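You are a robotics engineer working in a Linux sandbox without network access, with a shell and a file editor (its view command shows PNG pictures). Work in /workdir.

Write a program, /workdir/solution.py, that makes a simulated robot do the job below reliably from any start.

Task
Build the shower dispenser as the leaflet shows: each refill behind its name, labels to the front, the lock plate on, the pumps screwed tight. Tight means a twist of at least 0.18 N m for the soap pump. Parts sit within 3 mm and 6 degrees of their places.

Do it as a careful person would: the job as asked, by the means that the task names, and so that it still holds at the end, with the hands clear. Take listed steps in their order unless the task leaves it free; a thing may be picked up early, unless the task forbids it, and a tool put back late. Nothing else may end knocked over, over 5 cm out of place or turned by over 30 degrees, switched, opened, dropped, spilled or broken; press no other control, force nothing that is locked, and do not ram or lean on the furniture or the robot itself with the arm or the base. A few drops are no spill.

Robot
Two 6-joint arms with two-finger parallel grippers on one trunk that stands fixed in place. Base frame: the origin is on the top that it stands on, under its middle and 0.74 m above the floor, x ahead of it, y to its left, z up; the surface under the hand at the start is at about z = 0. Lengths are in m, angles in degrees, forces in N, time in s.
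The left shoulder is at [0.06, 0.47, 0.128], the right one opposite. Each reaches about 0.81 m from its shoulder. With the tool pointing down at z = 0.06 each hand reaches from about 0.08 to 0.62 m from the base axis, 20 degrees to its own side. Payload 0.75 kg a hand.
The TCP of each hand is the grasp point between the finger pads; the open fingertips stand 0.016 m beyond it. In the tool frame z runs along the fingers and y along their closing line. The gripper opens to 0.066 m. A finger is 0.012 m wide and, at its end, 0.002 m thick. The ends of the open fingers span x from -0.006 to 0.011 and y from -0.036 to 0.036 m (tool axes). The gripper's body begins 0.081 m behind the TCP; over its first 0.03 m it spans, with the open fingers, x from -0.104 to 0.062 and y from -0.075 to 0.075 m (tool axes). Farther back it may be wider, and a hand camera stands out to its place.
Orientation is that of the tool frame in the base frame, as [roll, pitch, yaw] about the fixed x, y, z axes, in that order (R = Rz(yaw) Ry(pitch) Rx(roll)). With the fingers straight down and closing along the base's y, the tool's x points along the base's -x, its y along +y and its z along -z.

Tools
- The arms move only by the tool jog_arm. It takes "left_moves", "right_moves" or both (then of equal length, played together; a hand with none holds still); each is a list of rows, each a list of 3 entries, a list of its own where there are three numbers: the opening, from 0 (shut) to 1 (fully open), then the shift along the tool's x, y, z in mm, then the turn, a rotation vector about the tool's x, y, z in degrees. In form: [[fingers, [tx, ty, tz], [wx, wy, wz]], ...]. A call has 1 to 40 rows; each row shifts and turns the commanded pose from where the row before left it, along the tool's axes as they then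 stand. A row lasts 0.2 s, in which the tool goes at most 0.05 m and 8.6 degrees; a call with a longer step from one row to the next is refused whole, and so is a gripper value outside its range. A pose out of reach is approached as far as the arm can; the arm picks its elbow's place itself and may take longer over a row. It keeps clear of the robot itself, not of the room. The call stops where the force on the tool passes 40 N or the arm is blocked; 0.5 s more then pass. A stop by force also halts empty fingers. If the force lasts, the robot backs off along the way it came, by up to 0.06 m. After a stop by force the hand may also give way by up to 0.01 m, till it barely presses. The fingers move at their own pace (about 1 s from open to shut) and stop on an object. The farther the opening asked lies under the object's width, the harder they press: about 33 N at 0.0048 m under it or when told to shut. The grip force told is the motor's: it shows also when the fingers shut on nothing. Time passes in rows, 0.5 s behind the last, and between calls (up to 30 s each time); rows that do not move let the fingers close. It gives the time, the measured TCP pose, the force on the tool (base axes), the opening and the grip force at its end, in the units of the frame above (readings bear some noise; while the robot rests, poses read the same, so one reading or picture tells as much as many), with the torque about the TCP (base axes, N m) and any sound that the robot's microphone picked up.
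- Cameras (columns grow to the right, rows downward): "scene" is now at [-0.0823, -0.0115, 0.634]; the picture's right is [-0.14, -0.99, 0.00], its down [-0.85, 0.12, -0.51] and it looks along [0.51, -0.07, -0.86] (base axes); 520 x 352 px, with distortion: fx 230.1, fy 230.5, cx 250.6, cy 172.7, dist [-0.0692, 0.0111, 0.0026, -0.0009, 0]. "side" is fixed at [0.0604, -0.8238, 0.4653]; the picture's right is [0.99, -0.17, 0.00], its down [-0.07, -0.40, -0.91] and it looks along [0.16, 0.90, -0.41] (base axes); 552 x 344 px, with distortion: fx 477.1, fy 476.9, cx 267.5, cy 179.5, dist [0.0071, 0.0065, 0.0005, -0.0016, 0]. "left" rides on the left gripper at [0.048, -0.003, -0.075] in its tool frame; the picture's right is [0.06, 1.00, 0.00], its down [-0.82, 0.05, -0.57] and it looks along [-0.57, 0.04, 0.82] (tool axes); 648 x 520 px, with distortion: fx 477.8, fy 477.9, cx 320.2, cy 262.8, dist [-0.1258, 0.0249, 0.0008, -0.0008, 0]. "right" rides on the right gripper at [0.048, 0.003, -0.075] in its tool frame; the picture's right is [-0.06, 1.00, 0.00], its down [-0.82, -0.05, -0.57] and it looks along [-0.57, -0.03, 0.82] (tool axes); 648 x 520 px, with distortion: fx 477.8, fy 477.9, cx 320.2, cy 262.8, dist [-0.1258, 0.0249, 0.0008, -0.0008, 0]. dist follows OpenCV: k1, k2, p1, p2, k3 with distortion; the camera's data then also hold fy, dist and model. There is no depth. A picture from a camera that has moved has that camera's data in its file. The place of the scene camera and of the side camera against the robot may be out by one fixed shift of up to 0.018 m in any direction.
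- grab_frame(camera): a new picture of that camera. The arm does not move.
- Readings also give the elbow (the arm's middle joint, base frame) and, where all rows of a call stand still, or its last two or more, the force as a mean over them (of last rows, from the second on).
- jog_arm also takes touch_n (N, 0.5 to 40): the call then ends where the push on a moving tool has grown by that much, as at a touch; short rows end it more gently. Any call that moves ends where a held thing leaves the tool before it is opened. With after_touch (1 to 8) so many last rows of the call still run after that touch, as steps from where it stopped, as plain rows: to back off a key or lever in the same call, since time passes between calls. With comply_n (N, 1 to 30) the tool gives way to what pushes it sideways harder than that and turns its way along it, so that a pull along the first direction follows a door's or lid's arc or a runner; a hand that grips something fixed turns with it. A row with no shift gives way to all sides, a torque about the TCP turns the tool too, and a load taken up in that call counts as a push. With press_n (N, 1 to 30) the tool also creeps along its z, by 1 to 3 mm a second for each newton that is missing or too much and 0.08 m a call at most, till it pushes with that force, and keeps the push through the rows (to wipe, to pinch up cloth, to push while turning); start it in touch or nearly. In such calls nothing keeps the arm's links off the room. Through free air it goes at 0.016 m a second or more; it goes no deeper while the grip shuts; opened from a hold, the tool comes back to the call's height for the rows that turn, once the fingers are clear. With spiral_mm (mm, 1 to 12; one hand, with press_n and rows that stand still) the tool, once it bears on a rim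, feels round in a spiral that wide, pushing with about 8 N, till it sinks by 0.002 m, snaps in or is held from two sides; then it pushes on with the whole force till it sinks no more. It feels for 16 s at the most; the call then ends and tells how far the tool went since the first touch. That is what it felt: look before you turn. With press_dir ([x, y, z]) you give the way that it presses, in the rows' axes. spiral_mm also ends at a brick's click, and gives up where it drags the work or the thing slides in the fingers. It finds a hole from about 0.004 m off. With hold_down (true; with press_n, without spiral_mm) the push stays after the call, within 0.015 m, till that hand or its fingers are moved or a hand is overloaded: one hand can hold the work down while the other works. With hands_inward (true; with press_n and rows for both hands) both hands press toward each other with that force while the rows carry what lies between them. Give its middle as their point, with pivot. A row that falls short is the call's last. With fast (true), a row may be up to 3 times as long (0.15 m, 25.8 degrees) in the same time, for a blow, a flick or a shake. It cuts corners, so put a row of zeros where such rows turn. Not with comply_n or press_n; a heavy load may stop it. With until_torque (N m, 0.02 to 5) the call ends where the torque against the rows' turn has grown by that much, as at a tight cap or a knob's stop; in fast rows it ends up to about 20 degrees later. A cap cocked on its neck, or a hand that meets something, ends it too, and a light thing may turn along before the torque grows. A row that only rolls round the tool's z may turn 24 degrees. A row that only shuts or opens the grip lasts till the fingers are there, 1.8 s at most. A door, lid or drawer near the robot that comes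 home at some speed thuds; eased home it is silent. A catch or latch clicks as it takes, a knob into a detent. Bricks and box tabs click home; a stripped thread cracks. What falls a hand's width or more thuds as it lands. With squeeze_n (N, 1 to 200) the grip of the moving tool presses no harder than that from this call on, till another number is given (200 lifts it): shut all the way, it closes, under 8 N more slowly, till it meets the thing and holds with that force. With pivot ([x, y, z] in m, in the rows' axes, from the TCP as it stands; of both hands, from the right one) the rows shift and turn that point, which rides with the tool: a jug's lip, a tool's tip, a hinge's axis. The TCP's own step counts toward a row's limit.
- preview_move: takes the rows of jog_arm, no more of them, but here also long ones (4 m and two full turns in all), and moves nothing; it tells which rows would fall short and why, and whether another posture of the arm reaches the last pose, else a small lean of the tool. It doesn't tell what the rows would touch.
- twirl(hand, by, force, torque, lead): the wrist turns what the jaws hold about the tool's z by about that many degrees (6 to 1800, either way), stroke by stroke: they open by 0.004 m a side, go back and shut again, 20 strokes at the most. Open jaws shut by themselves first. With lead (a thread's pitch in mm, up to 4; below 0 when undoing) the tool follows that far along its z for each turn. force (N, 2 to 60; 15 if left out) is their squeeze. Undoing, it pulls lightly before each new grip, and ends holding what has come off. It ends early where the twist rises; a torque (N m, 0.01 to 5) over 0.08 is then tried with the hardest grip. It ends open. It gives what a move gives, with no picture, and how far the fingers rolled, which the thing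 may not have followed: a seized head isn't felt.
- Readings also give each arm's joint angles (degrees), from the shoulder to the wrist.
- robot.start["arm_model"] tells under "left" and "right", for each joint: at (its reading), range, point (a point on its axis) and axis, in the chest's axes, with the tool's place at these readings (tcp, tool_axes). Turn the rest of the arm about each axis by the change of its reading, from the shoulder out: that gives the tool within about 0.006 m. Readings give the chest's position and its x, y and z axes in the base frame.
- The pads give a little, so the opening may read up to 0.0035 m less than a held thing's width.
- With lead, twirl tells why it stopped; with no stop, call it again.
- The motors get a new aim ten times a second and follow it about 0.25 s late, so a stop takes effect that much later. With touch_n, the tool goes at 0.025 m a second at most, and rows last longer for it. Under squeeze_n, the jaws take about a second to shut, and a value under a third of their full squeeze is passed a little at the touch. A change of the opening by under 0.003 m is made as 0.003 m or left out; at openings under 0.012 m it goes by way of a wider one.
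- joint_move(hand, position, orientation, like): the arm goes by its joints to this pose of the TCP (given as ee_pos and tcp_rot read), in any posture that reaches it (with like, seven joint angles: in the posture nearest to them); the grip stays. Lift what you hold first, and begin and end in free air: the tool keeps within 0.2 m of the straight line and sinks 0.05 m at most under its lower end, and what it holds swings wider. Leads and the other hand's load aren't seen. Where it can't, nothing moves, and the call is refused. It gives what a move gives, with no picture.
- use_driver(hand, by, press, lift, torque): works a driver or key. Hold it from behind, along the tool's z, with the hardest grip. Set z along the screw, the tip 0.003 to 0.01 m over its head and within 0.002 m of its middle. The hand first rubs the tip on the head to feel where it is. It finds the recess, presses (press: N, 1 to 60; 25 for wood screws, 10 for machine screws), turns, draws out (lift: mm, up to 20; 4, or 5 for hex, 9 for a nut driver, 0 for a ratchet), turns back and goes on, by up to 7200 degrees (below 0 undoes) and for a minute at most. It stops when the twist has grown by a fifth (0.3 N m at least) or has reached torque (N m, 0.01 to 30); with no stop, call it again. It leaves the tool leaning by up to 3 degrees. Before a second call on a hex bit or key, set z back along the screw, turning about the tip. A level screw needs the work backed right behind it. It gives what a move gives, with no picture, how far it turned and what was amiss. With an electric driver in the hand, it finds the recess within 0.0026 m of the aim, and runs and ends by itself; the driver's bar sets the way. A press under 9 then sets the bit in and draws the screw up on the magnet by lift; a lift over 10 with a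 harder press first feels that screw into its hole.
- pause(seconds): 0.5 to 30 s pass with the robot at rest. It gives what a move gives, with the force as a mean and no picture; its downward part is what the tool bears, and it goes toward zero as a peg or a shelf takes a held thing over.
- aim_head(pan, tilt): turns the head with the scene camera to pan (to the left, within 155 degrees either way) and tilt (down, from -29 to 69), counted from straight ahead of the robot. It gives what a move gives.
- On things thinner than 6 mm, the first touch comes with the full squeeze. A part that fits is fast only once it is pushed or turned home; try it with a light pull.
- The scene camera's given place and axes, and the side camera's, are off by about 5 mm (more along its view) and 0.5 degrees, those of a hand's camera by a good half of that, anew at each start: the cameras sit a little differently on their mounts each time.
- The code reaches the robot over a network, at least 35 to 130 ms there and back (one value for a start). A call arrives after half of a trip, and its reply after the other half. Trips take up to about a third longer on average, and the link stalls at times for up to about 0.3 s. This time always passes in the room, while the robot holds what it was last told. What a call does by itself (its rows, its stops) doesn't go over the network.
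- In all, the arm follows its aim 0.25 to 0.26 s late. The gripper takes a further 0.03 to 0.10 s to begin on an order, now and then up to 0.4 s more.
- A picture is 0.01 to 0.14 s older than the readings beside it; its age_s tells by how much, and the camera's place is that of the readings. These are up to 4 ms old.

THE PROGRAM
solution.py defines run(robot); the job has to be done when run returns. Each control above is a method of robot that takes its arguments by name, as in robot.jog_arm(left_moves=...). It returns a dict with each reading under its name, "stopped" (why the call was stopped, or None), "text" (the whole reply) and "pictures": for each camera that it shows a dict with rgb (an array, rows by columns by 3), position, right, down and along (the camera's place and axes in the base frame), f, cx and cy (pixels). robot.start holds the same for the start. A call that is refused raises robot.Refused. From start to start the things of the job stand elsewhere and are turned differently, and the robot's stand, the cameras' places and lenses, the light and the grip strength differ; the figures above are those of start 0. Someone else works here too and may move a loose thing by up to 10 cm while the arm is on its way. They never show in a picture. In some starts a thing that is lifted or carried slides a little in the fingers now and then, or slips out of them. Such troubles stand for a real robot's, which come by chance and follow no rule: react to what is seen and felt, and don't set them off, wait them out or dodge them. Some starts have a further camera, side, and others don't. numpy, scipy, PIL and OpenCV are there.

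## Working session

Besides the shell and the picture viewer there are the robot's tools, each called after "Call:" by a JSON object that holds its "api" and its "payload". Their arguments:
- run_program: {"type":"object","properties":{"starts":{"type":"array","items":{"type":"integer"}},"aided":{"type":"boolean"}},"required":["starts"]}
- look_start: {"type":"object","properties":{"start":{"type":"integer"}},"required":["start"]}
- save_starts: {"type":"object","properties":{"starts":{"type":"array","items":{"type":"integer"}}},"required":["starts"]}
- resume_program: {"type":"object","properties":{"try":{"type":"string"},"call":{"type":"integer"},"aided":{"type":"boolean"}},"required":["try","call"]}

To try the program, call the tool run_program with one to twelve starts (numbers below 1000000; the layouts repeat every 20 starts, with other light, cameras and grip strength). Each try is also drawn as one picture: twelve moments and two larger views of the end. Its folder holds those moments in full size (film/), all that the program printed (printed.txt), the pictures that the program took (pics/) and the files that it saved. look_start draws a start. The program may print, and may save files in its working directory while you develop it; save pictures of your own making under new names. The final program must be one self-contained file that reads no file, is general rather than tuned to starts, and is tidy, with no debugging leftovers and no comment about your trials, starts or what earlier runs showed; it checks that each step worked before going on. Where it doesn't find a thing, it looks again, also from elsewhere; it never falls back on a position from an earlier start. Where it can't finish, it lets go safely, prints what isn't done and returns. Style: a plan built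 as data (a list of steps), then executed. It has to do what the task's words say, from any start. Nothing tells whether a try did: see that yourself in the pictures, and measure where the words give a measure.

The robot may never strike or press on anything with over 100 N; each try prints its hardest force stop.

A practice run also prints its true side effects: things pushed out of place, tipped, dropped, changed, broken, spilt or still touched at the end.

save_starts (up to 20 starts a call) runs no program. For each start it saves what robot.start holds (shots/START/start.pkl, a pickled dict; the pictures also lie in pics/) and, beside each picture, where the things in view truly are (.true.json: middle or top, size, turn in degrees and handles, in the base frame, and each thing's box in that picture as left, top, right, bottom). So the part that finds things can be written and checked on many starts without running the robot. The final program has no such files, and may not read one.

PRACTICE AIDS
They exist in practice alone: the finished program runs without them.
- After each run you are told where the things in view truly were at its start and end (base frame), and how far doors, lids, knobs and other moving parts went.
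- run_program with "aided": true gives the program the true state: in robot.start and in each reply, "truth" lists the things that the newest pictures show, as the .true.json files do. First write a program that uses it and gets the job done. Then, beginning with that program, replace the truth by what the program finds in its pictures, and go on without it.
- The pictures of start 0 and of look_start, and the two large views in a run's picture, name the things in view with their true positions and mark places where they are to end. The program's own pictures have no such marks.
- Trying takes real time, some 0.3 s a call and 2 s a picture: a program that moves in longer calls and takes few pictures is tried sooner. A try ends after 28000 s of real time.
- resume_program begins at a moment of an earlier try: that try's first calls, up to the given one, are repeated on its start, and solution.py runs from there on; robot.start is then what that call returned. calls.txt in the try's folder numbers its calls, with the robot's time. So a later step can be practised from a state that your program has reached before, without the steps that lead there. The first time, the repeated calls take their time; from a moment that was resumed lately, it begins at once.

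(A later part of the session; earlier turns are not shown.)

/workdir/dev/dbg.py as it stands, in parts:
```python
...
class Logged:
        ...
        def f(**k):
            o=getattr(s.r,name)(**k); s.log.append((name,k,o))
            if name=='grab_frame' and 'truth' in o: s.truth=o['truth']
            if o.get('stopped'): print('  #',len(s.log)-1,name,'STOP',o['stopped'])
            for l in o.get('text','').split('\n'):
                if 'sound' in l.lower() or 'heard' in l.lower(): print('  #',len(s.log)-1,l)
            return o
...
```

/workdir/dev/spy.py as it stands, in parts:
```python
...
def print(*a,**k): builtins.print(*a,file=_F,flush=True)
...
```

Call:
{"api": "run_program", "payload": {"starts": [191,192,194,195,197,200,201,202,203,204,205,206], "aided": true}}

```text
start 191: the program ran to its end; ended at 903 s after 545 calls; force stops 0; side effects: none; picture: runs/032_start191/film.png
truly, at the start (base frame, m): dispenser holder middle [0.358, -0.05, 0.07], turned -90.0 degrees; shampoo refill middle [0.396, 0.264, 0.06], turned 11.0 degrees; conditioner refill middle [0.439, 0.371, 0.06], turned 145.0 degrees; body wash refill middle [0.232, 0.204, 0.06], turned -62.0 degrees; lock plate middle [0.211, -0.011, 0.019], turned -71.0 degrees; soap pump middle [0.282, -0.34, 0.07], turned 16.0 degrees; soap pump middle [0.344, -0.322, 0.07], turned 16.0 degrees; soap pump middle [0.407, -0.304, 0.07], turned 16.0 degrees; pump stand middle [0.342, -0.314, 0.037], turned -74.0 degrees; plate rest middle [0.211, -0.011, 0.008], turned -71.0 degrees; leaflet middle [0.61, 0.01, 0.133], turned -79.0 degrees
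truly, at the end (base frame, m): dispenser holder middle [0.358, -0.05, 0.07], turned -90.0 degrees; shampoo refill middle [0.358, 0.03, 0.074], turned -91.0 degrees; conditioner refill middle [0.358, -0.05, 0.074], turned -92.0 degrees; body wash refill middle [0.358, -0.13, 0.074], turned -92.0 degrees; lock plate middle [0.358, -0.051, 0.117], turned -90.0 degrees; soap pump middle [0.351, -0.13, 0.104], turned -89.0 degrees; soap pump middle [0.351, -0.049, 0.104], turned -105.0 degrees; soap pump middle [0.351, 0.029, 0.104], turned -89.0 degrees; pump stand middle [0.34, -0.315, 0.037], turned -74.0 degrees
The dispenser is built. END calls 546 cpu 135

start 192: the program ran to its end; ended at 1069 s after 705 calls; force stops 0; side effects: none; picture: runs/032_start192/film.png
truly, at the start (base frame, m): dispenser holder middle [0.365, -0.058, 0.07], turned -94.0 degrees; shampoo refill middle [0.356, 0.206, 0.06], turned 34.0 degrees; conditioner refill middle [0.3, 0.33, 0.06], turned -115.0 degrees; body wash refill middle [0.267, 0.224, 0.06], turned 98.0 degrees; lock plate middle [0.188, -0.039, 0.019], turned -66.0 degrees; soap pump middle [0.274, -0.298, 0.07], turned -8.0 degrees; soap pump middle [0.337, -0.307, 0.07], turned -8.0 degrees; soap pump middle [0.403, -0.316, 0.07], turned -8.0 degrees; pump stand middle [0.339, -0.299, 0.037], turned -98.0 degrees; plate rest middle [0.188, -0.039, 0.008], turned -66.0 degrees; leaflet middle [0.646, -0.022, 0.133], turned -87.0 degrees
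truly, at the end (base frame, m): dispenser holder middle [0.365, -0.058, 0.07], turned -94.0 degrees; shampoo refill middle [0.37, 0.021, 0.074], turned -95.0 degrees; conditioner refill middle [0.365, -0.058, 0.074], turned -96.0 degrees; body wash refill middle [0.36, -0.138, 0.074], turned -96.0 degrees; lock plate middle [0.365, -0.059, 0.117], turned -94.0 degrees; soap pump middle [0.354, -0.138, 0.104], turned -94.0 degrees; soap pump middle [0.359, -0.058, 0.104], turned -94.0 degrees; soap pump middle [0.377, 0.022, 0.104], turned 92.0 degrees; pump stand middle [0.337, -0.3, 0.037], turned -98.0 degrees
The dispenser is built. END calls 706 cpu 148

start 194: the program ran to its end; ended at 941 s after 577 calls; force stops 0; side effects: none; picture: runs/032_start194/film.png
truly, at the start (base frame, m): dispenser holder middle [0.378, -0.083, 0.07], turned -82.0 degrees; shampoo refill middle [0.388, 0.13, 0.06], turned -101.0 degrees; conditioner refill middle [0.256, 0.245, 0.06], turned -98.0 degrees; body wash refill middle [0.297, 0.143, 0.06], turned -66.0 degrees; lock plate middle [0.195, -0.073, 0.019], turned -72.0 degrees; soap pump middle [0.296, -0.356, 0.07], turned 22.0 degrees; soap pump middle [0.356, -0.332, 0.07], turned 22.0 degrees; soap pump middle [0.417, -0.306, 0.07], turned 22.0 degrees; pump stand middle [0.353, -0.324, 0.037], turned -68.0 degrees; plate rest middle [0.195, -0.073, 0.008], turned -72.0 degrees; leaflet middle [0.618, -0.073, 0.133], turned -101.0 degrees
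truly, at the end (base frame, m): dispenser holder middle [0.378, -0.083, 0.07], turned -82.0 degrees; shampoo refill middle [0.367, -0.004, 0.074], turned -84.0 degrees; conditioner refill middle [0.378, -0.083, 0.074], turned -84.0 degrees; body wash refill middle [0.389, -0.163, 0.074], turned -84.0 degrees; lock plate middle [0.379, -0.084, 0.117], turned -82.0 degrees; soap pump middle [0.383, -0.163, 0.104], turned -83.0 degrees; soap pump middle [0.372, -0.084, 0.104], turned -82.0 degrees; soap pump middle [0.361, -0.005, 0.104], turned -82.0 degrees; pump stand middle [0.352, -0.324, 0.037], turned -68.0 degrees; plate rest middle [0.195, -0.073, 0.008], turned -72.0 degrees
The dispenser is built. END calls 578 cpu 150

start 195: the program ran to its end; ended at 991 s after 569 calls; force stops 0; side effects: none; picture: runs/032_start195/film.png
truly, at the start (base frame, m): dispenser holder middle [0.289, 0.044, 0.07], turned 87.0 degrees; shampoo refill middle [0.333, 0.27, 0.06], turned -84.0 degrees; conditioner refill middle [0.325, 0.349, 0.06], turned -22.0 degrees; body wash refill middle [0.134, 0.232, 0.06], turned -66.0 degrees; lock plate middle [0.159, -0.037, 0.019], turned -105.0 degrees; soap pump middle [0.165, -0.291, 0.07], turned 17.0 degrees; soap pump middle [0.227, -0.272, 0.07], turned 17.0 degrees; soap pump middle [0.354, -0.354, 0.013], turned 144.0 degrees; leaflet middle [0.551, 0.099, 0.133], turned -96.0 degrees; plate rest middle [0.159, -0.037, 0.008], turned -105.0 degrees; pump stand middle [0.225, -0.264, 0.037], turned -73.0 degrees
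truly, at the end (base frame, m): dispenser holder middle [0.289, 0.044, 0.07], turned 87.0 degrees; shampoo refill middle [0.285, -0.036, 0.074], turned 85.0 degrees; conditioner refill middle [0.289, 0.044, 0.074], turned 86.0 degrees; body wash refill middle [0.293, 0.124, 0.074], turned 86.0 degrees; lock plate middle [0.289, 0.043, 0.117], turned -93.0 degrees; soap pump middle [0.3, 0.123, 0.104], turned 88.0 degrees; soap pump middle [0.296, 0.043, 0.104], turned 88.0 degrees; soap pump middle [0.292, -0.036, 0.104], turned 87.0 degrees; pump stand middle [0.225, -0.265, 0.037], turned -73.0 degrees; leaflet middle [0.551, 0.099, 0.133], turned -96.0 degrees
The dispenser is built. END calls 570 cpu 160

start 197: the program ran to its end; ended at 885 s after 508 calls; force stops 0; side effects: none; picture: runs/032_start197/film.png
truly, at the start (base frame, m): dispenser holder middle [0.299, -0.07, 0.07], turned 92.0 degrees; shampoo refill middle [0.412, 0.08, 0.06], turned -82.0 degrees; conditioner refill middle [0.438, 0.279, 0.06], turned 4.0 degrees; body wash refill middle [0.227, 0.145, 0.06], turned 127.0 degrees; lock plate middle [0.168, -0.086, 0.019], turned -100.0 degrees; soap pump middle [0.187, -0.344, 0.07], turned -18.0 degrees; soap pump middle [0.248, -0.364, 0.07], turned -18.0 degrees; soap pump middle [0.311, -0.384, 0.07], turned -18.0 degrees; pump stand middle [0.251, -0.356, 0.037], turned -108.0 degrees; leaflet middle [0.544, -0.192, 0.133], turned -82.0 degrees; plate rest middle [0.168, -0.086, 0.008], turned -100.0 degrees
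truly, at the end (base frame, m): dispenser holder middle [0.299, -0.07, 0.07], turned 92.0 degrees; shampoo refill middle [0.302, -0.149, 0.074], turned 92.0 degrees; conditioner refill middle [0.299, -0.07, 0.074], turned 90.0 degrees; body wash refill middle [0.296, 0.01, 0.074], turned 90.0 degrees; lock plate middle [0.299, -0.07, 0.117], turned -88.0 degrees; soap pump middle [0.303, 0.01, 0.104], turned 92.0 degrees; soap pump middle [0.309, -0.149, 0.104], turned 92.0 degrees; soap pump middle [0.306, -0.069, 0.104], turned 92.0 degrees; pump stand middle [0.249, -0.358, 0.037], turned -108.0 degrees; leaflet middle [0.544, -0.192, 0.133], turned -82.0 degrees; plate rest middle [0.168, -0.086, 0.008], turned -100.0 degrees
The dispenser is built. END calls 509 cpu 136

start 200: the program ran to its end; ended at 897 s after 568 calls; force stops 0; side effects: none; picture: runs/032_start200/film.png
truly, at the start (base frame, m): dispenser holder middle [0.342, -0.083, 0.07], turned 81.0 degrees; shampoo refill middle [0.343, 0.152, 0.06], turned 67.0 degrees; conditioner refill middle [0.23, 0.263, 0.06], turned 62.0 degrees; body wash refill middle [0.16, 0.169, 0.06], turned -78.0 degrees; lock plate middle [0.171, -0.106, 0.019], turned -107.0 degrees; soap pump middle [0.144, -0.335, 0.07], turned -9.0 degrees; soap pump middle [0.207, -0.346, 0.07], turned -9.0 degrees; soap pump middle [0.273, -0.356, 0.07], turned -9.0 degrees; leaflet middle [0.539, -0.061, 0.133], turned -87.0 degrees; pump stand middle [0.21, -0.338, 0.037], turned -99.0 degrees; plate rest middle [0.171, -0.106, 0.008], turned -107.0 degrees
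truly, at the end (base frame, m): dispenser holder middle [0.342, -0.083, 0.07], turned 81.0 degrees; shampoo refill middle [0.33, -0.161, 0.074], turned 79.0 degrees; conditioner refill middle [0.342, -0.083, 0.074], turned 79.0 degrees; body wash refill middle [0.354, -0.004, 0.074], turned 81.0 degrees; lock plate middle [0.342, -0.083, 0.117], turned -99.0 degrees; soap pump middle [0.336, -0.162, 0.104], turned 81.0 degrees; soap pump middle [0.349, -0.084, 0.104], turned 81.0 degrees; soap pump middle [0.361, -0.005, 0.104], turned 82.0 degrees; pump stand middle [0.209, -0.339, 0.037], turned -99.0 degrees; plate rest middle [0.171, -0.106, 0.008], turned -107.0 degrees; leaflet middle [0.539, -0.061, 0.133], turned -87.0 degrees
The dispenser is built. END calls 569 cpu 137

start 201: the program ran to its end; ended at 1161 s after 688 calls; force stops 0; side effects: none; picture: runs/032_start201/film.png
truly, at the start (base frame, m): dispenser holder middle [0.397, -0.069, 0.07], turned 105.0 degrees; shampoo refill middle [0.389, 0.162, 0.06], turned -103.0 degrees; conditioner refill middle [0.324, 0.255, 0.06], turned -127.0 degrees; body wash refill middle [0.208, 0.122, 0.06], turned -76.0 degrees; lock plate middle [0.24, -0.097, 0.019], turned -82.0 degrees; soap pump middle [0.172, -0.327, 0.07], turned -11.0 degrees; soap pump middle [0.235, -0.339, 0.07], turned -11.0 degrees; soap pump middle [0.3, -0.351, 0.07], turned -11.0 degrees; plate rest middle [0.24, -0.097, 0.008], turned -82.0 degrees; pump stand middle [0.237, -0.331, 0.037], turned -101.0 degrees; leaflet middle [0.638, 0.036, 0.133], turned -95.0 degrees
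truly, at the end (base frame, m): dispenser holder middle [0.397, -0.069, 0.07], turned 105.0 degrees; shampoo refill middle [0.418, -0.146, 0.074], turned 104.0 degrees; conditioner refill middle [0.397, -0.069, 0.074], turned 104.0 degrees; body wash refill middle [0.376, 0.008, 0.074], turned 104.0 degrees; lock plate middle [0.397, -0.069, 0.117], turned -75.0 degrees; soap pump middle [0.424, -0.144, 0.104], turned 106.0 degrees; soap pump middle [0.403, -0.067, 0.104], turned 106.0 degrees; soap pump middle [0.383, 0.01, 0.104], turned 106.0 degrees; pump stand middle [0.235, -0.334, 0.037], turned -101.0 degrees; plate rest middle [0.24, -0.097, 0.008], turned -82.0 degrees
The dispenser is built. END calls 689 cpu 194

start 202: the program ran to its end; ended at 820 s after 499 calls; force stops 0; side effects: none; picture: runs/032_start202/film.png
truly, at the start (base frame, m): dispenser holder middle [0.294, -0.037, 0.07], turned -69.0 degrees; shampoo refill middle [0.354, 0.219, 0.06], turned -98.0 degrees; conditioner refill middle [0.246, 0.323, 0.06], turned 10.0 degrees; body wash refill middle [0.218, 0.175, 0.06], turned 180.0 degrees; lock plate middle [0.132, -0.034, 0.019], turned -96.0 degrees; soap pump middle [0.16, -0.262, 0.07], turned -11.0 degrees; soap pump middle [0.223, -0.274, 0.07], turned -11.0 degrees; soap pump middle [0.288, -0.288, 0.07], turned -11.0 degrees; leaflet middle [0.532, 0.057, 0.133], turned -89.0 degrees; pump stand middle [0.226, -0.267, 0.037], turned -101.0 degrees; plate rest middle [0.132, -0.034, 0.008], turned -96.0 degrees
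truly, at the end (base frame, m): dispenser holder middle [0.294, -0.037, 0.07], turned -69.0 degrees; shampoo refill middle [0.265, 0.037, 0.074], turned -70.0 degrees; conditioner refill middle [0.294, -0.037, 0.074], turned -71.0 degrees; body wash refill middle [0.323, -0.112, 0.074], turned -70.0 degrees; lock plate middle [0.294, -0.037, 0.117], turned -69.0 degrees; soap pump middle [0.317, -0.114, 0.104], turned -69.0 degrees; soap pump middle [0.287, -0.038, 0.104], turned -85.0 degrees; soap pump middle [0.259, 0.035, 0.104], turned -68.0 degrees; pump stand middle [0.222, -0.269, 0.037], turned -101.0 degrees; leaflet middle [0.532, 0.057, 0.133], turned -89.0 degrees
The dispenser is built. END calls 500 cpu 135

start 203: the program ran to its end; ended at 988 s after 596 calls; force stops 0; side effects: none; picture: runs/032_start203/film.png
truly, at the start (base frame, m): dispenser holder middle [0.385, -0.108, 0.07], turned -85.0 degrees; shampoo refill middle [0.338, 0.151, 0.06], turned 82.0 degrees; conditioner refill middle [0.24, 0.338, 0.06], turned 25.0 degrees; body wash refill middle [0.249, 0.128, 0.06], turned -58.0 degrees; lock plate middle [0.198, -0.072, 0.019], turned -62.0 degrees; soap pump middle [0.191, -0.347, 0.07], turned 7.0 degrees; soap pump middle [0.255, -0.34, 0.07], turned 7.0 degrees; soap pump middle [0.32, -0.332, 0.07], turned 7.0 degrees; pump stand middle [0.255, -0.331, 0.037], turned -83.0 degrees; plate rest middle [0.198, -0.072, 0.008], turned -62.0 degrees; leaflet middle [0.573, -0.097, 0.133], turned -84.0 degrees
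truly, at the end (base frame, m): dispenser holder middle [0.385, -0.108, 0.07], turned -85.0 degrees; shampoo refill middle [0.378, -0.028, 0.074], turned -87.0 degrees; conditioner refill middle [0.385, -0.108, 0.074], turned -87.0 degrees; body wash refill middle [0.392, -0.187, 0.074], turned -86.0 degrees; lock plate middle [0.385, -0.108, 0.117], turned 95.0 degrees; soap pump middle [0.385, -0.188, 0.104], turned -85.0 degrees; soap pump middle [0.371, -0.029, 0.104], turned -85.0 degrees; soap pump middle [0.378, -0.108, 0.104], turned -87.0 degrees; pump stand middle [0.254, -0.332, 0.037], turned -84.0 degrees; leaflet middle [0.573, -0.097, 0.133], turned -84.0 degrees; plate rest middle [0.198, -0.072, 0.008], turned -62.0 degrees
The dispenser is built. END calls 597 cpu 150

start 204: the program ran to its end; ended at 1048 s after 649 calls; force stops 0; side effects: none; picture: runs/032_start204/film.png
truly, at the start (base frame, m): dispenser holder middle [0.379, -0.006, 0.07], turned -104.0 degrees; shampoo refill middle [0.45, 0.247, 0.06], turned -105.0 degrees; conditioner refill middle [0.432, 0.339, 0.06], turned -106.0 degrees; body wash refill middle [0.242, 0.259, 0.06], turned 20.0 degrees; lock plate middle [0.194, 0.021, 0.019], turned -97.0 degrees; soap pump middle [0.246, -0.251, 0.07], turned -14.0 degrees; soap pump middle [0.309, -0.266, 0.07], turned -14.0 degrees; soap pump middle [0.373, -0.282, 0.07], turned -14.0 degrees; plate rest middle [0.194, 0.021, 0.008], turned -97.0 degrees; pump stand middle [0.311, -0.259, 0.037], turned -104.0 degrees; leaflet middle [0.613, 0.157, 0.133], turned -86.0 degrees
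truly, at the end (base frame, m): dispenser holder middle [0.379, -0.006, 0.07], turned -104.0 degrees; shampoo refill middle [0.399, 0.072, 0.074], turned -106.0 degrees; conditioner refill middle [0.379, -0.005, 0.074], turned -106.0 degrees; body wash refill middle [0.359, -0.083, 0.074], turned -106.0 degrees; lock plate middle [0.379, -0.006, 0.117], turned 76.0 degrees; soap pump middle [0.392, 0.073, 0.104], turned -104.0 degrees; soap pump middle [0.353, -0.082, 0.104], turned -103.0 degrees; soap pump middle [0.373, -0.002, 0.104], turned -120.0 degrees; pump stand middle [0.311, -0.26, 0.037], turned -103.0 degrees; leaflet middle [0.613, 0.157, 0.133], turned -86.0 degrees
The dispenser is built. END calls 650 cpu 152

start 205: the program ran to its end; ended at 1343 s after 771 calls; force stops 0; side effects: none; picture: runs/032_start205/film.png
truly, at the start (base frame, m): dispenser holder middle [0.24, 0.003, 0.07], turned 72.0 degrees; shampoo refill middle [0.216, 0.25, 0.06], turned 0.0 degrees; conditioner refill middle [0.215, 0.331, 0.06], turned -75.0 degrees; body wash refill middle [0.014, 0.17, 0.06], turned -100.0 degrees; lock plate middle [0.101, 0.018, 0.019], turned -93.0 degrees; soap pump middle [0.08, -0.233, 0.07], turned 6.0 degrees; soap pump middle [0.143, -0.226, 0.07], turned 6.0 degrees; soap pump middle [0.209, -0.219, 0.07], turned 6.0 degrees; leaflet middle [0.467, 0.048, 0.133], turned -93.0 degrees; pump stand middle [0.143, -0.218, 0.037], turned -84.0 degrees; plate rest middle [0.101, 0.018, 0.008], turned -93.0 degrees
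truly, at the end (base frame, m): dispenser holder middle [0.24, 0.003, 0.07], turned 72.0 degrees; shampoo refill middle [0.215, -0.073, 0.074], turned 70.0 degrees; conditioner refill middle [0.24, 0.003, 0.074], turned 70.0 degrees; body wash refill middle [0.266, 0.079, 0.074], turned 70.0 degrees; lock plate middle [0.24, 0.003, 0.117], turned -108.0 degrees; soap pump middle [0.272, 0.077, 0.104], turned 71.0 degrees; soap pump middle [0.215, -0.08, 0.104], turned 1.0 degrees; soap pump middle [0.247, 0.001, 0.104], turned 70.0 degrees; pump stand middle [0.143, -0.219, 0.037], turned -83.0 degrees; leaflet middle [0.467, 0.048, 0.133], turned -93.0 degrees
The dispenser is built. END calls 772 cpu 279

start 206: the program ran to its end; ended at 974 s after 582 calls; force stops 0; side effects: none; picture: runs/032_start206/film.png
truly, at the start (base frame, m): dispenser holder middle [0.351, -0.079, 0.07], turned -96.0 degrees; shampoo refill middle [0.407, 0.166, 0.06], turned 2.0 degrees; conditioner refill middle [0.371, 0.271, 0.06], turned -75.0 degrees; body wash refill middle [0.27, 0.185, 0.06], turned -120.0 degrees; lock plate middle [0.234, -0.015, 0.019], turned -83.0 degrees; soap pump middle [0.281, -0.345, 0.07], turned 5.0 degrees; soap pump middle [0.345, -0.339, 0.07], turned 5.0 degrees; soap pump middle [0.411, -0.333, 0.07], turned 5.0 degrees; pump stand middle [0.345, -0.331, 0.037], turned -85.0 degrees; plate rest middle [0.234, -0.015, 0.008], turned -83.0 degrees; leaflet middle [0.622, -0.108, 0.133], turned -94.0 degrees
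truly, at the end (base frame, m): dispenser holder middle [0.351, -0.079, 0.07], turned -96.0 degrees; shampoo refill middle [0.359, 0.0, 0.074], turned -96.0 degrees; conditioner refill middle [0.351, -0.079, 0.074], turned -98.0 degrees; body wash refill middle [0.342, -0.158, 0.074], turned -98.0 degrees; lock plate middle [0.35, -0.078, 0.117], turned -96.0 degrees; soap pump middle [0.344, -0.078, 0.104], turned -96.0 degrees; soap pump middle [0.353, 0.001, 0.104], turned -98.0 degrees; soap pump middle [0.335, -0.158, 0.104], turned -94.0 degrees; pump stand middle [0.344, -0.332, 0.037], turned -85.0 degrees; leaflet middle [0.622, -0.108, 0.133], turned -94.0 degrees
The dispenser is built. END calls 583 cpu 143
```

```bash
cd /workdir; export OMP_NUM_THREADS=1 OPENBLAS_NUM_THREADS=1; python dev/sm.py 032 2>&1 | grep -v "^$" | cut -c1-330 | grep -E "^==|!put|!set|!screw|!look|!see|STOP|False|^low: .|FAIL|D:" | head -60; for s in 192 205; do echo == $s; grep -E "stroke|REVIEW|screwed on|pick pump|set_down pump" runs/032_start$s/spy.txt | cut -c1-200; done
```

```text
== 032_start191
== 032_start192
== 032_start194
== 032_start195
#42 sham-l10 !# 53 jog_arm STOP stopped in row 4 (left hand): the held thing left the tool; the commanded pose is now the me! !put the shampoo behind its name: the shampoo slipped out of the fingers! D:shampoo 0.78 D:shampoo+ 0.84 
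== 032_start197
== 032_start200
== 032_start201
#116 cond-l30 !put the conditioner behind its name: the conditioner is not where it was! !# 132 jog_arm STOP stopped in row 9 (left hand): the held thing left the tool; the commanded pose is now the m! !# 132 heard: thud! D:conditioner 0.89 D:conditioner+ 0.95 
#171 cond-l30 >hold !# 184 jog_arm STOP stopped in row 6 (left hand): the held thing left the tool; the commanded pose is now the m! !# 184 heard: thud! !put the conditioner behind its name: the conditioner slipped out of the fingers! D:conditioner 0.86 D:conditioner+ 0.96 
low: #129condi0.26
== 032_start202
== 032_start203
#451 pump-r10 >body v2.1 P 0 r316 r638 r699 r726(0.05..0.47,max0.47)T !#557   REVIEW sham -35.4 sd 0.6 False! r728(0.08..0.46,max0.46)T !#591   REVIEW sham 0.1 sd 0.6 True! !#593   REVIEW body -0.1 sd 0.6 True! !#595   REVIEW cond -0.2 sd 0.6 True! !The shampoo pump is screwed on by 728 degrees, with 0.37 N m.! !The conditioner 
== 032_start204
== 032_start205
#414 pump-r0 >sham v0.5 9 P !set a pump on the shampoo: the shampoo is not where it was! D:shampoo 0.54 D:shampoo 0.67 D:shampoo+ 0.65 >sham v0.9 0 r232 r553 r700 r726(0.06..0.40,max0.40)T !#550   REVIEW sham -0.6 sd 0.6 True! !#552   REVIEW body -1.0 sd 0.8 True! !#554   REVIEW cond -35.1 sd 0.7 False! r705(0.09..0.11,max0.29) 
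low: #455shamp0.24 #649holde0.44
== 032_start206
== 192
#266  pick pump right tilt 30
#278  set_down pump on shampoo [368.23  24.86  52.05]
#325   stroke ['left'] now 254 guess 255 z 39.2 tight False []
#337   stroke ['left'] now 577 guess 576 z 35.7 tight False []
#348   stroke ['left'] now 700 guess 700 z 35.5 tight False []
#376   stroke ['left'] now 745 guess 728 z 34.9 tight False [0.11, 0.09, 0.12, 0.11, 0.11, 0.07, 0.12, 0.16, 0.1, 0.09, 0.11, 0.16, 0.13, 0.1, 0.13, 0.14, 0.16, 0.14, 0.11]
#422   stroke ['left'] now 832 guess 815 z 33.8 tight False [0.1, 0.08, 0.15, 0.14, 0.12, 0.12, 0.11, 0.13, 0.09, 0.13, 0.09, 0.1, 0.15, 0.06, 0.07, 0.09, 0.13, 0.13, 0.09, 0.12, 0.12, 0.13, 0.1, 0.11
#462   stroke ['left'] now 903 guess 902 z 32.8 tight False [0.07, 0.15, 0.13, 0.12, 0.07, 0.14, 0.11, 0.13, 0.11, 0.11, 0.04, 0.07, 0.08, 0.15, 0.1, 0.12, 0.16, 0.16, 0.11, 0.1, 0.18, 0.2, 0.15, 0.14
#478   stroke ['left'] now 903 guess 903 z 33.0 tight True [0.53, 0.54, 0.47, 0.49, 0.46, 0.43]
#478  pick pump right tilt 10
#492  set_down pump on conditioner [364.07 -56.13  52.02]
#535   stroke ['right'] now 322 guess 323 z 36.9 tight False []
#549   stroke ['right'] now 652 guess 652 z 34.7 tight False []
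#560   stroke ['right'] now 698 guess 700 z 33.5 tight False []
#587   stroke ['right'] now 728 guess 728 z 33.6 tight False [0.14, 0.18, 0.12, 0.08, 0.11, 0.16, 0.1, 0.11, 0.12, 0.06, 0.19, 0.26, 0.32, 0.33, 0.38, 0.38, 0.39]
#601   stroke ['right'] now 729 guess 728 z 33.6 tight True [0.47, 0.43, 0.45, 0.45, 0.38, 0.34]
#601  pick pump right tilt 0
#612  set_down pump on body wash [ 358.47 -135.25   51.83]
#650   stroke ['right'] now 330 guess 330 z 37.1 tight False []
#665   stroke ['right'] now 653 guess 653 z 34.4 tight False []
#675   stroke ['right'] now 700 guess 700 z 33.7 tight False []
#697   stroke ['right'] now 729 guess 728 z 33.9 tight True [0.13, 0.13, 0.14, 0.17, 0.15, 0.16, 0.09, 0.15, 0.12, 0.14, 0.32, 0.38, 0.58]
#700   REVIEW sham -0.4 sd 0.7 True
#702   REVIEW body 0.5 sd 0.7 True
#704   REVIEW cond -0.2 sd 0.6 True
The shampoo pump is screwed on by 903 degrees, with 0.45 N m.
The conditioner pump is screwed on by 729 degrees, with 0.36 N m.
The body wash pump is screwed on by 729 degrees, with 0.45 N m.
== 205
#202  pick pump right tilt 30
#218  set_down pump on body wash [265.57  80.66  52.35]
#267   stroke ['left'] now 240 guess 240 z 37.3 tight False []
#279   stroke ['left'] now 560 guess 563 z 34.3 tight False []
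#290   stroke ['left'] now 700 guess 700 z 32.6 tight False []
#315   stroke ['left'] now 729 guess 728 z 32.8 tight True [0.1, 0.14, 0.08, 0.11, 0.11, 0.13, 0.16, 0.21, 0.23, 0.24, 0.21, 0.39, 0.52]
#315  pick pump right tilt 10
#332  set_down pump on conditioner [241.49   4.79  52.11]
#369   stroke ['right'] now 300 guess 300 z 36.7 tight False []
#382   stroke ['right'] now 622 guess 623 z 34.6 tight False []
#393   stroke ['right'] now 701 guess 700 z 33.6 tight False []
#414   stroke ['right'] now 727 guess 728 z 33.3 tight True [0.12, 0.07, 0.11, 0.13, 0.06, 0.09, 0.14, 0.17, 0.15, 0.26, 0.42]
#414  pick pump right tilt 0
#426  set_down pump on shampoo [215.38 -70.27  52.15]
#464  set_down pump on shampoo [216.2  -68.55  53.93]
#500   stroke ['right'] now 232 guess 232 z 36.5 tight False []
#513   stroke ['right'] now 553 guess 554 z 34.0 tight False []
#524   stroke ['right'] now 700 guess 700 z 32.6 tight False []
#547   stroke ['right'] now 726 guess 726 z 32.9 tight True [0.07, 0.1, 0.1, 0.11, 0.11, 0.06, 0.17, 0.15, 0.18, 0.25, 0.4]
#550   REVIEW sham -0.6 sd 0.6 True
#552   REVIEW body -1.0 sd 0.8 True
#554   REVIEW cond -35.1 sd 0.7 False
#581   stroke ['right'] now 705 guess 727 z 33.2 tight False [0.11, 0.12, 0.14, 0.1, 0.1, 0.1, 0.13, 0.13, 0.1, 0.12, 0.13, 0.21, 0.24, 0.29, 0.14, 0.12, 0.09, 0.11]
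#598   stroke ['right'] now 722 guess 705 z 33.2 tight False [0.1, 0.11, 0.1, 0.13, 0.1, 0.14, 0.11, 0.17]
#612   stroke ['right'] now 729 guess 728 z 33.0 tight True [0.24, 0.41, 0.45, 0.5, 0.57, 0.56]
#615   REVIEW sham -0.4 sd 0.6 True
#617   REVIEW body -0.6 sd 0.5 True
#619   REVIEW cond -0.1 sd 0.5 True
The body wash pump is screwed on by 729 degrees, with 0.42 N m.
The conditioner pump is screwed on by 729 degrees, with 0.47 N m.
The shampoo pump is screwed on by 726 degrees, with 0.30 N m.
```

```bash
cd /workdir; awk '/^#/{n=substr($1,2)+0} (n>=414&&n<=500)||n>=612' runs/032_start205/spy.txt | cut -c1-200; python - <<'E'
import cv2,numpy as np,glob
fs=[f for f in sorted(glob.glob('/workdir/runs/032_start205/v4*.jpg')) if 426<=int(f[-7:-4])<=470]
print([f[-7:-4] for f in fs])
ims=[cv2.resize(cv2.imread(f),(486,390)) for f in fs[:9]]
while len(ims)%3: ims.append(ims[0]*0)
cv2.imwrite('/workdir/tmp/m.png',np.vstack([np.hstack(ims[i:i+3]) for i in range(0,len(ims),3)]))
E
```

```text
#414   see *pump 0.85{0.1 2.1 1.8 -0.4 t1/0} lock  0.96 pump 0.92 shamp 0.92
#414   stroke ['right'] now 727 guess 728 z 33.3 tight True [0.12, 0.07, 0.11, 0.13, 0.06, 0.09, 0.14, 0.17, 0.15, 0.26, 0.42]
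#414 t=721 cpu=117 STEP set a pump on the shampoo
#414  pick pump right tilt 0
#418   see holde 0.94 *pump 0.77{-0.1 3.2 0.9 -0.6 t2/2} lock  0.81 pump  0.97 shamp 0.95
#421   see holde 0.95 *pump 0.75{-0.1 3.2 0.9 -0.5 t2/2} pump  0.96
#426   see lock  0.84 *pump 0.74{-0.5 3.7 1.1 -0.7 t3/2} pump  0.98 holde 0.92 shamp 0.95 condi 0.67
#426   picked 0.0297 in hand [-0.85  0.24  0.81  0.69  0.09 -0.37]
#426  set_down pump on shampoo [215.38 -70.27  52.15]
#430   see *pump 0.82{-0.5 3.0 0.8 -0.5 t0/1} lock  0.92 pump 0.88 *shamp 0.82{0.4 3.2 0.1 -0.4 t0/0} holde 0.60 pump  0.84
#431   vague 0.59
#432   see *pump 0.80{-0.5 2.9 0.9 -0.6 t0/1} lock  0.92 pump 0.88 *shamp 0.83{0.4 3.4 0.1 -0.3 t0/0} holde 0.53 pump  0.91
#432   lower from [-0.58 -1.05 93.83 -0.05  0.1  -0.03]
#447   lowered [ 2.42 -2.04  8.54 -0.59 -1.37 -0.57] [2.3, 2.0, 16.3]
#448   see *pump 0.73{0.2 3.0 1.4 0.1 t1/1} lock  0.93
#449   peek
#452   see *holde 0.54{5.1 1.3 -0.1 -0.4 t0/0} pump  0.91 pump 0.79
#455   see *pump 0.81{-0.2 2.8 0.9 -0.5 t0/1} lock  0.26 *shamp 0.24{4.3 0.6 0.1 -0.0 t0/0} pump 0.50 holde 0.38 pump  0.91
set a pump on the shampoo: the shampoo is not where it was
#459   detect shampoo 0.54 ('holder', array([219.55, -72.  ,  68.69]), '', 0)
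#461   see lock  0.75 pump 0.87 pump 0.84 holde 0.75 pump  0.53
#461   detect shampoo 0.67 ('holder', array([221.75, -71.79,  67.29]), '', 1)
#464   see pump  0.50 lock  0.65 pump 0.86 holde 0.92 condi 0.61
#464   detect shampoo+ 0.65 (None, array([216.18, -67.76,  74.75]), 'askew', 1)
#464  set_down pump on shampoo [216.2  -68.55  53.93]
#469   see pump 0.85 *pump 0.77{0.5 1.6 0.8 -0.1 t2/2} lock  0.82 *shamp 0.88{0.8 1.5 0.8 -0.7 t1/0} body  0.70 holde 0.97
#471   see holde 0.79 pump  0.79 lock  0.70 pump 0.84 pump 0.86 shamp 0.62
#471   vague 0.98
#473   see pump 0.87 *pump 0.78{0.0 1.7 1.6 -0.4 t1/1} lock  0.80 *shamp 0.87{0.4 0.5 0.9 -0.6 t0/0} body  0.68 holde 0.94
#473   lower from [ 1.78 -1.7  95.62 -0.28  0.12  0.28]
#486   lowered [ 0.19  2.15  0.34  1.32 -0.69  0.06] [-1.2, 1.9, 10.7]
#487   see pump 0.83 *pump 0.70{0.2 1.4 1.0 -0.1 t1/0} lock  0.80 condi 0.77
#490   see pump 0.91 pump 0.90 *pump 0.80{0.2 1.4 1.3 -0.3 t0/0} lock  0.83 holde 0.96 condi 0.64 body  0.65 shamp 0.84
#490   set [ 0.3   0.1   0.38  0.2  -0.26 -0.52]
#490 t=866 cpu=162 STEP screw the shampoo pump tight
#492   see *pump 0.75{-0.0 1.1 1.6 -0.5 t0/0} lock  0.89 holde 0.67 shamp 0.96
#500   see *pump 0.76{-0.2 1.8 1.7 0.7 t0/0} pump  0.72 lock  0.82 holde 0.85 shamp 0.78
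#500   stroke ['right'] now 232 guess 232 z 36.5 tight False []
#612   see *pump 0.84{-0.1 0.9 1.7 -0.3 t1/0} pump 0.80 pump 0.90 lock  0.92
#612   stroke ['right'] now 729 guess 728 z 33.0 tight True [0.24, 0.41, 0.45, 0.5, 0.57, 0.56]
#615   see *pump 0.84{0.1 2.2 1.4 -0.6 t0/0} holde 0.70 pump  0.39 lock  0.80 pump 0.90
#615   REVIEW sham -0.4 sd 0.6 True
#617   see *pump 0.82{0.3 0.9 1.4 -0.1 t0/0} holde 0.92 pump 0.71 lock  0.87 body  0.83 condi 0.75
#617   REVIEW body -0.6 sd 0.5 True
#619   see pump 0.82 pump 0.91 lock  0.83 *pump 0.75{0.0 1.1 1.9 -0.3 t1/0} holde 0.89 body  0.80
#619   REVIEW cond -0.1 sd 0.5 True
#619 t=1062 cpu=181 STEP clear the hands
#620 t=1068 cpu=181 STEP see the right fingers
#622   see pump 0.79 pump 0.88 pump 0.87 condi 0.59 body  0.52 lock  0.68
#622   detect leaflet 0.95 (None, array([498.4 ,  46.83, 102.58]), '', 30)
#622   detect holder 0.62 (None, array([238.7 ,   3.83,  71.15]), '', 0)
#622   detect pump stand 0.92 (None, array([ 143.12, -220.77,   34.01]), '', 2)
#622   detect shampoo 0.57 (None, array([232.6 , -73.23,  58.49]), '', 0)
#624   see pump 0.76 lock  0.76 pump 0.88 pump 0.85 condi 0.60 body  0.44 pump  0.80
#624   detect holder 0.66 (None, array([237.83,   5.62,  73.34]), '', 0)
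#624   detect shampoo 0.52 ('holder', array([217.95, -72.42,  70.88]), '', 1)
#626   see pump 0.83 pump 0.92 holde 0.71 pump  0.87 lock  0.73 pump 0.75
#626   detect shampoo 0.50 ('holder', array([215.47, -72.01,  74.18]), '', 1)
#628   see holde 0.75
#628   detect shampoo 0.00 None
#630   see holde 0.53 pump  0.01
#630   detect shampoo 0.46 ('holder', array([213.77, -73.82,  78.16]), '', 1)
#632   see holde 0.45 pump 0.49 lock  0.61 pump  0.47 pump 0.52 pump 0.30
#632   detect shampoo 0.36 ('holder', array([215.85, -70.02,  71.39]), '', 1)
#635   see holde 0.40 pump 0.66
#635   detect shampoo 0.45 ('holder', array([219.08, -73.9 ,  69.94]), '', 1)
#637   see holde 0.75 lock  0.70 pump 0.78 pump 0.90 pump 0.92 pump  0.78 condi 0.82 body  0.51
#637   detect shampoo 0.00 None
#639   see holde 0.56 pump  0.25 pump 0.58 lock  0.75
#639   detect shampoo 0.00 None
#640 t=1134 cpu=225 STEP see the left fingers
#641 t=1134 cpu=225 STEP look over the pumps
#643   see *pump  0.87{-0.3 0.2 -0.1 -0.5 t0/0} holde 0.59
#645   see *pump  0.92{-0.0 0.8 -0.1 -0.5 t0/0} holde 0.78 pump 0.81 lock  0.83
#645 t=1142 cpu=225 STEP look over the holder
#647   see *holde 0.51{1.1 2.7 0.1 -0.7 t0/0} pump 0.89 pump 0.88 lock  0.87 pump 0.46 condi 0.91
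#649   see pump 0.82 *holde 0.44{1.0 2.7 0.1 -0.7 t0/0} pump 0.80 pump 0.90 lock  0.81
#651   see pump 0.79 pump 0.71 lock  0.79 pump 0.80 *holde 0.62{2.0 4.4 0.1 -0.7 t0/0} body  0.79 condi 0.79
#651 t=1149 cpu=226 STEP look over the holder
#655   see pump 0.87 *holde 0.50{1.3 3.1 0.1 -0.8 t0/0} lock  0.80 pump 0.68 condi 0.91
#657   see *holde 0.70{1.4 3.2 0.2 -0.8 t0/0} pump 0.86 pump 0.83 lock  0.89
#657 t=1164 cpu=227 STEP read the names
#657 t=1164 cpu=227 STEP find the shampoo label
#659   see holde 0.69 pump 0.62 lock  0.81 pump 0.92 pump  0.43
#661   see holde 0.68 pump 0.75 lock  0.88 pump  0.45 condi 0.99
#663   see pump 0.75 holde 0.57 pump  0.35 lock  0.84 condi 0.94
#665   see holde 0.62 pump 0.77 lock  0.89 pump  0.42 condi 0.94
#667   see holde 0.62 pump 0.76 lock  0.86 pump  0.54 condi 0.91
#669   see holde 0.64 pump 0.80 lock  0.90 pump  0.46 pump 0.92 body  0.97
#671   see holde 0.71 pump 0.77 lock  0.86 pump  0.44 pump 0.90 pump 0.91 body  0.89
#673   see pump 0.75 holde 0.64 lock  0.79 pump  0.63 condi 0.94 pump 0.89
#675   see holde 0.65 pump 0.73 pump 0.73 pump  0.23 lock  0.89
#677   see holde 0.69 pump 0.72 pump 0.88 lock  0.89 pump  0.49
#679   see holde 0.70 pump 0.73 pump 0.81 pump  0.46 lock  0.89
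#681   see holde 0.70 pump 0.73 pump 0.83 lock  0.84 pump  0.71
#683   see holde 0.70 pump 0.72 lock  0.89 pump 0.91 pump  0.72
#685   see holde 0.70 pump 0.73 lock  0.90 pump  0.24 pump 0.88
#687   see holde 0.72 pump 0.76 pump 0.84 pump  0.69 lock  0.86
#689   see holde 0.70 pump 0.73 pump 0.84 lock  0.85 pump  0.88
#691   see holde 0.72 pump 0.74 lock  0.84 pump  0.54 condi 0.90
#693   see pump 0.75 holde 0.63 pump 0.86 lock  0.81 pump  0.78
#695   see holde 0.69 pump 0.73 pump 0.82 pump  0.68 lock  0.87
#697   see holde 0.65 pump 0.67 lock  0.80 pump  0.42 pump 0.94
#699   see holde 0.67 pump 0.78 pump 0.82 lock  0.88 pump  0.08
#701   see holde 0.58 pump 0.75 pump 0.85 pump  0.09 lock  0.88
#703   see holde 0.62 pump 0.77 pump 0.85 pump  0.11 lock  0.85
#705   see holde 0.64 pump 0.75 pump 0.89 pump  0.40 lock  0.85
#707   see holde 0.70 pump 0.73 pump 0.83 pump  0.79 lock  0.90 condi 0.94
#709   see holde 0.76 pump 0.74 pump 0.86 pump  0.75 lock  0.79
#711   see holde 0.73 pump 0.72 pump 0.86 lock  0.86 pump  0.68
#713   see holde 0.70 pump 0.68 lock  0.85 pump 0.86 pump  0.45
#715   see holde 0.63 pump 0.75 lock  0.89 pump  0.22 condi 0.90
#717   see holde 0.66 pump 0.73 pump 0.82 pump  0.69 lock  0.78
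#719   see holde 0.71 pump 0.74 pump 0.81 pump  0.65 lock  0.87 condi 0.96
#721   see holde 0.68 pump 0.73 pump 0.86 lock  0.92 pump  0.72
#723   see holde 0.65 pump 0.71 lock  0.85 pump  0.37
#725   see holde 0.67 pump 0.72 lock  0.86 pump  0.75
#727   see holde 0.69 pump 0.73 pump 0.87 pump  0.80 lock  0.87
#729   see holde 0.68 pump 0.71 lock  0.83 pump 0.87 pump  0.83
FAILED find the shampoo label
#729 t=1236 cpu=236 STEP clear the hands
#732 t=1246 cpu=236 STEP see the right fingers
#734   see pump 0.77 pump 0.89 pump 0.87 condi 0.59 body  0.51 lock  0.66
#734   detect leaflet 0.94 (None, array([498.78,  46.78, 103.37]), '', 31)
#734   detect holder 0.48 (None, array([211.21, -60.83,  82.32]), '', 1)
#734   detect pump stand 0.91 (None, array([ 142.72, -218.55,   34.27]), '', 2)
#734   detect shampoo 0.55 (None, array([229.2 , -70.33,  65.46]), '', 1)
#736   see pump 0.75 lock  0.68 pump 0.86 pump 0.87 condi 0.63 body  0.44 pump  0.79
#736   detect holder 0.65 (None, array([238.7 ,   6.87,  73.15]), '', 0)
#736   detect shampoo 0.53 ('holder', array([218.52, -71.18,  71.11]), '', 0)
#738   see pump 0.84 pump 0.85 pump 0.88 holde 0.71 pump  0.85 lock  0.71
#738   detect shampoo 0.51 ('holder', array([216.18, -70.62,  73.34]), '', 0)
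#740   see holde 0.63
#740   detect shampoo 0.00 None
#742   see holde 0.64 lock  0.93 pump 0.83 body  0.86 pump 0.44 condi 0.91
#742   detect shampoo 0.50 ('holder', array([214.88, -69.41,  76.99]), '', 1)
#744   see pump 0.84 pump 0.87 lock  0.80 holde 0.55
#744   detect shampoo 0.00 None
#749   see pump 0.57 holde 0.42
#749   detect shampoo 0.53 ('holder', array([213.49, -64.77,  70.04]), '', 0)
#750 t=1303 cpu=276 STEP see the left fingers
#751 t=1303 cpu=277 STEP look over the pumps
#753   see holde 0.95 *pump  0.91{-0.8 2.5 0.0 -0.6 t0/0}
#755   see *pump  0.87{-0.8 2.6 0.1 -0.6 t0/0} holde 0.92
#755 t=1313 cpu=277 STEP look over the holder
#757   see pump 0.87 *holde 0.83{0.7 2.7 -0.1 -0.6 t0/0} lock  0.81 pump 0.86 pump 0.66 shamp 0.96
#759   see pump 0.89 *holde 0.80{0.7 2.9 -0.1 -0.6 t0/0} lock  0.85 pump 0.58 pump 0.89 condi 0.96
#759 t=1318 cpu=278 STEP look over the holder
#764   see pump 0.81 pump 0.79 pump 0.64 lock  0.81 condi 0.74
#766   see pump 0.89 pump 0.88 pump 0.62 *holde 0.93{0.8 2.6 -0.1 -0.6 t0/0} lock  0.90
#768   see pump 0.92 *holde 0.85{0.8 2.6 -0.1 -0.6 t0/0} lock  0.90 pump 0.64 pump 0.92 body  0.95
#768 t=1336 cpu=279 STEP read the names
#768 t=1336 cpu=279 STEP find the shampoo label
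#768 t=1336 cpu=279 STEP find the body wash label
#768 t=1336 cpu=279 STEP find the conditioner label
 signs {0: {-80: 'shampoo', 0: 'conditioner', 80: 'body wash'}, 3.141592653589793: {-80: 'conditioner', 0: 'conditioner', 80: 'conditioner'}} ink {'shampoo': {0: [1.0], 2: [0.0]}, 'body wash': {0: [0.
#768 t=1336 cpu=279 STEP put the shampoo behind its name
#768 t=1336 cpu=279 STEP put the conditioner behind its name
#768 t=1336 cpu=279 STEP put the body wash behind its name
#768 t=1336 cpu=279 STEP see the shampoo label in front
#768 t=1336 cpu=279 STEP see the conditioner label in front
#768 t=1336 cpu=279 STEP see the body wash label in front
#768 t=1336 cpu=279 STEP put the lock plate on
#768 t=1336 cpu=279 STEP set a pump on the body wash
#768 t=1336 cpu=279 STEP screw the body wash pump tight
#768 t=1336 cpu=279 STEP set a pump on the conditioner
#768 t=1336 cpu=279 STEP screw the conditioner pump tight
#768 t=1336 cpu=279 STEP set a pump on the shampoo
#768 t=1336 cpu=279 STEP screw the shampoo pump tight
#768 t=1336 cpu=279 STEP see that the pumps have stayed tight
#768 t=1336 cpu=279 STEP clear the hands
The body wash pump is screwed on by 729 degrees, with 0.42 N m.
The conditioner pump is screwed on by 729 degrees, with 0.47 N m.
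The shampoo pump is screwed on by 726 degrees, with 0.30 N m.
The dispenser is built.
END calls 772 cpu 279
['426', '430', '432', '448', '452', '455', '461', '464', '469']
```

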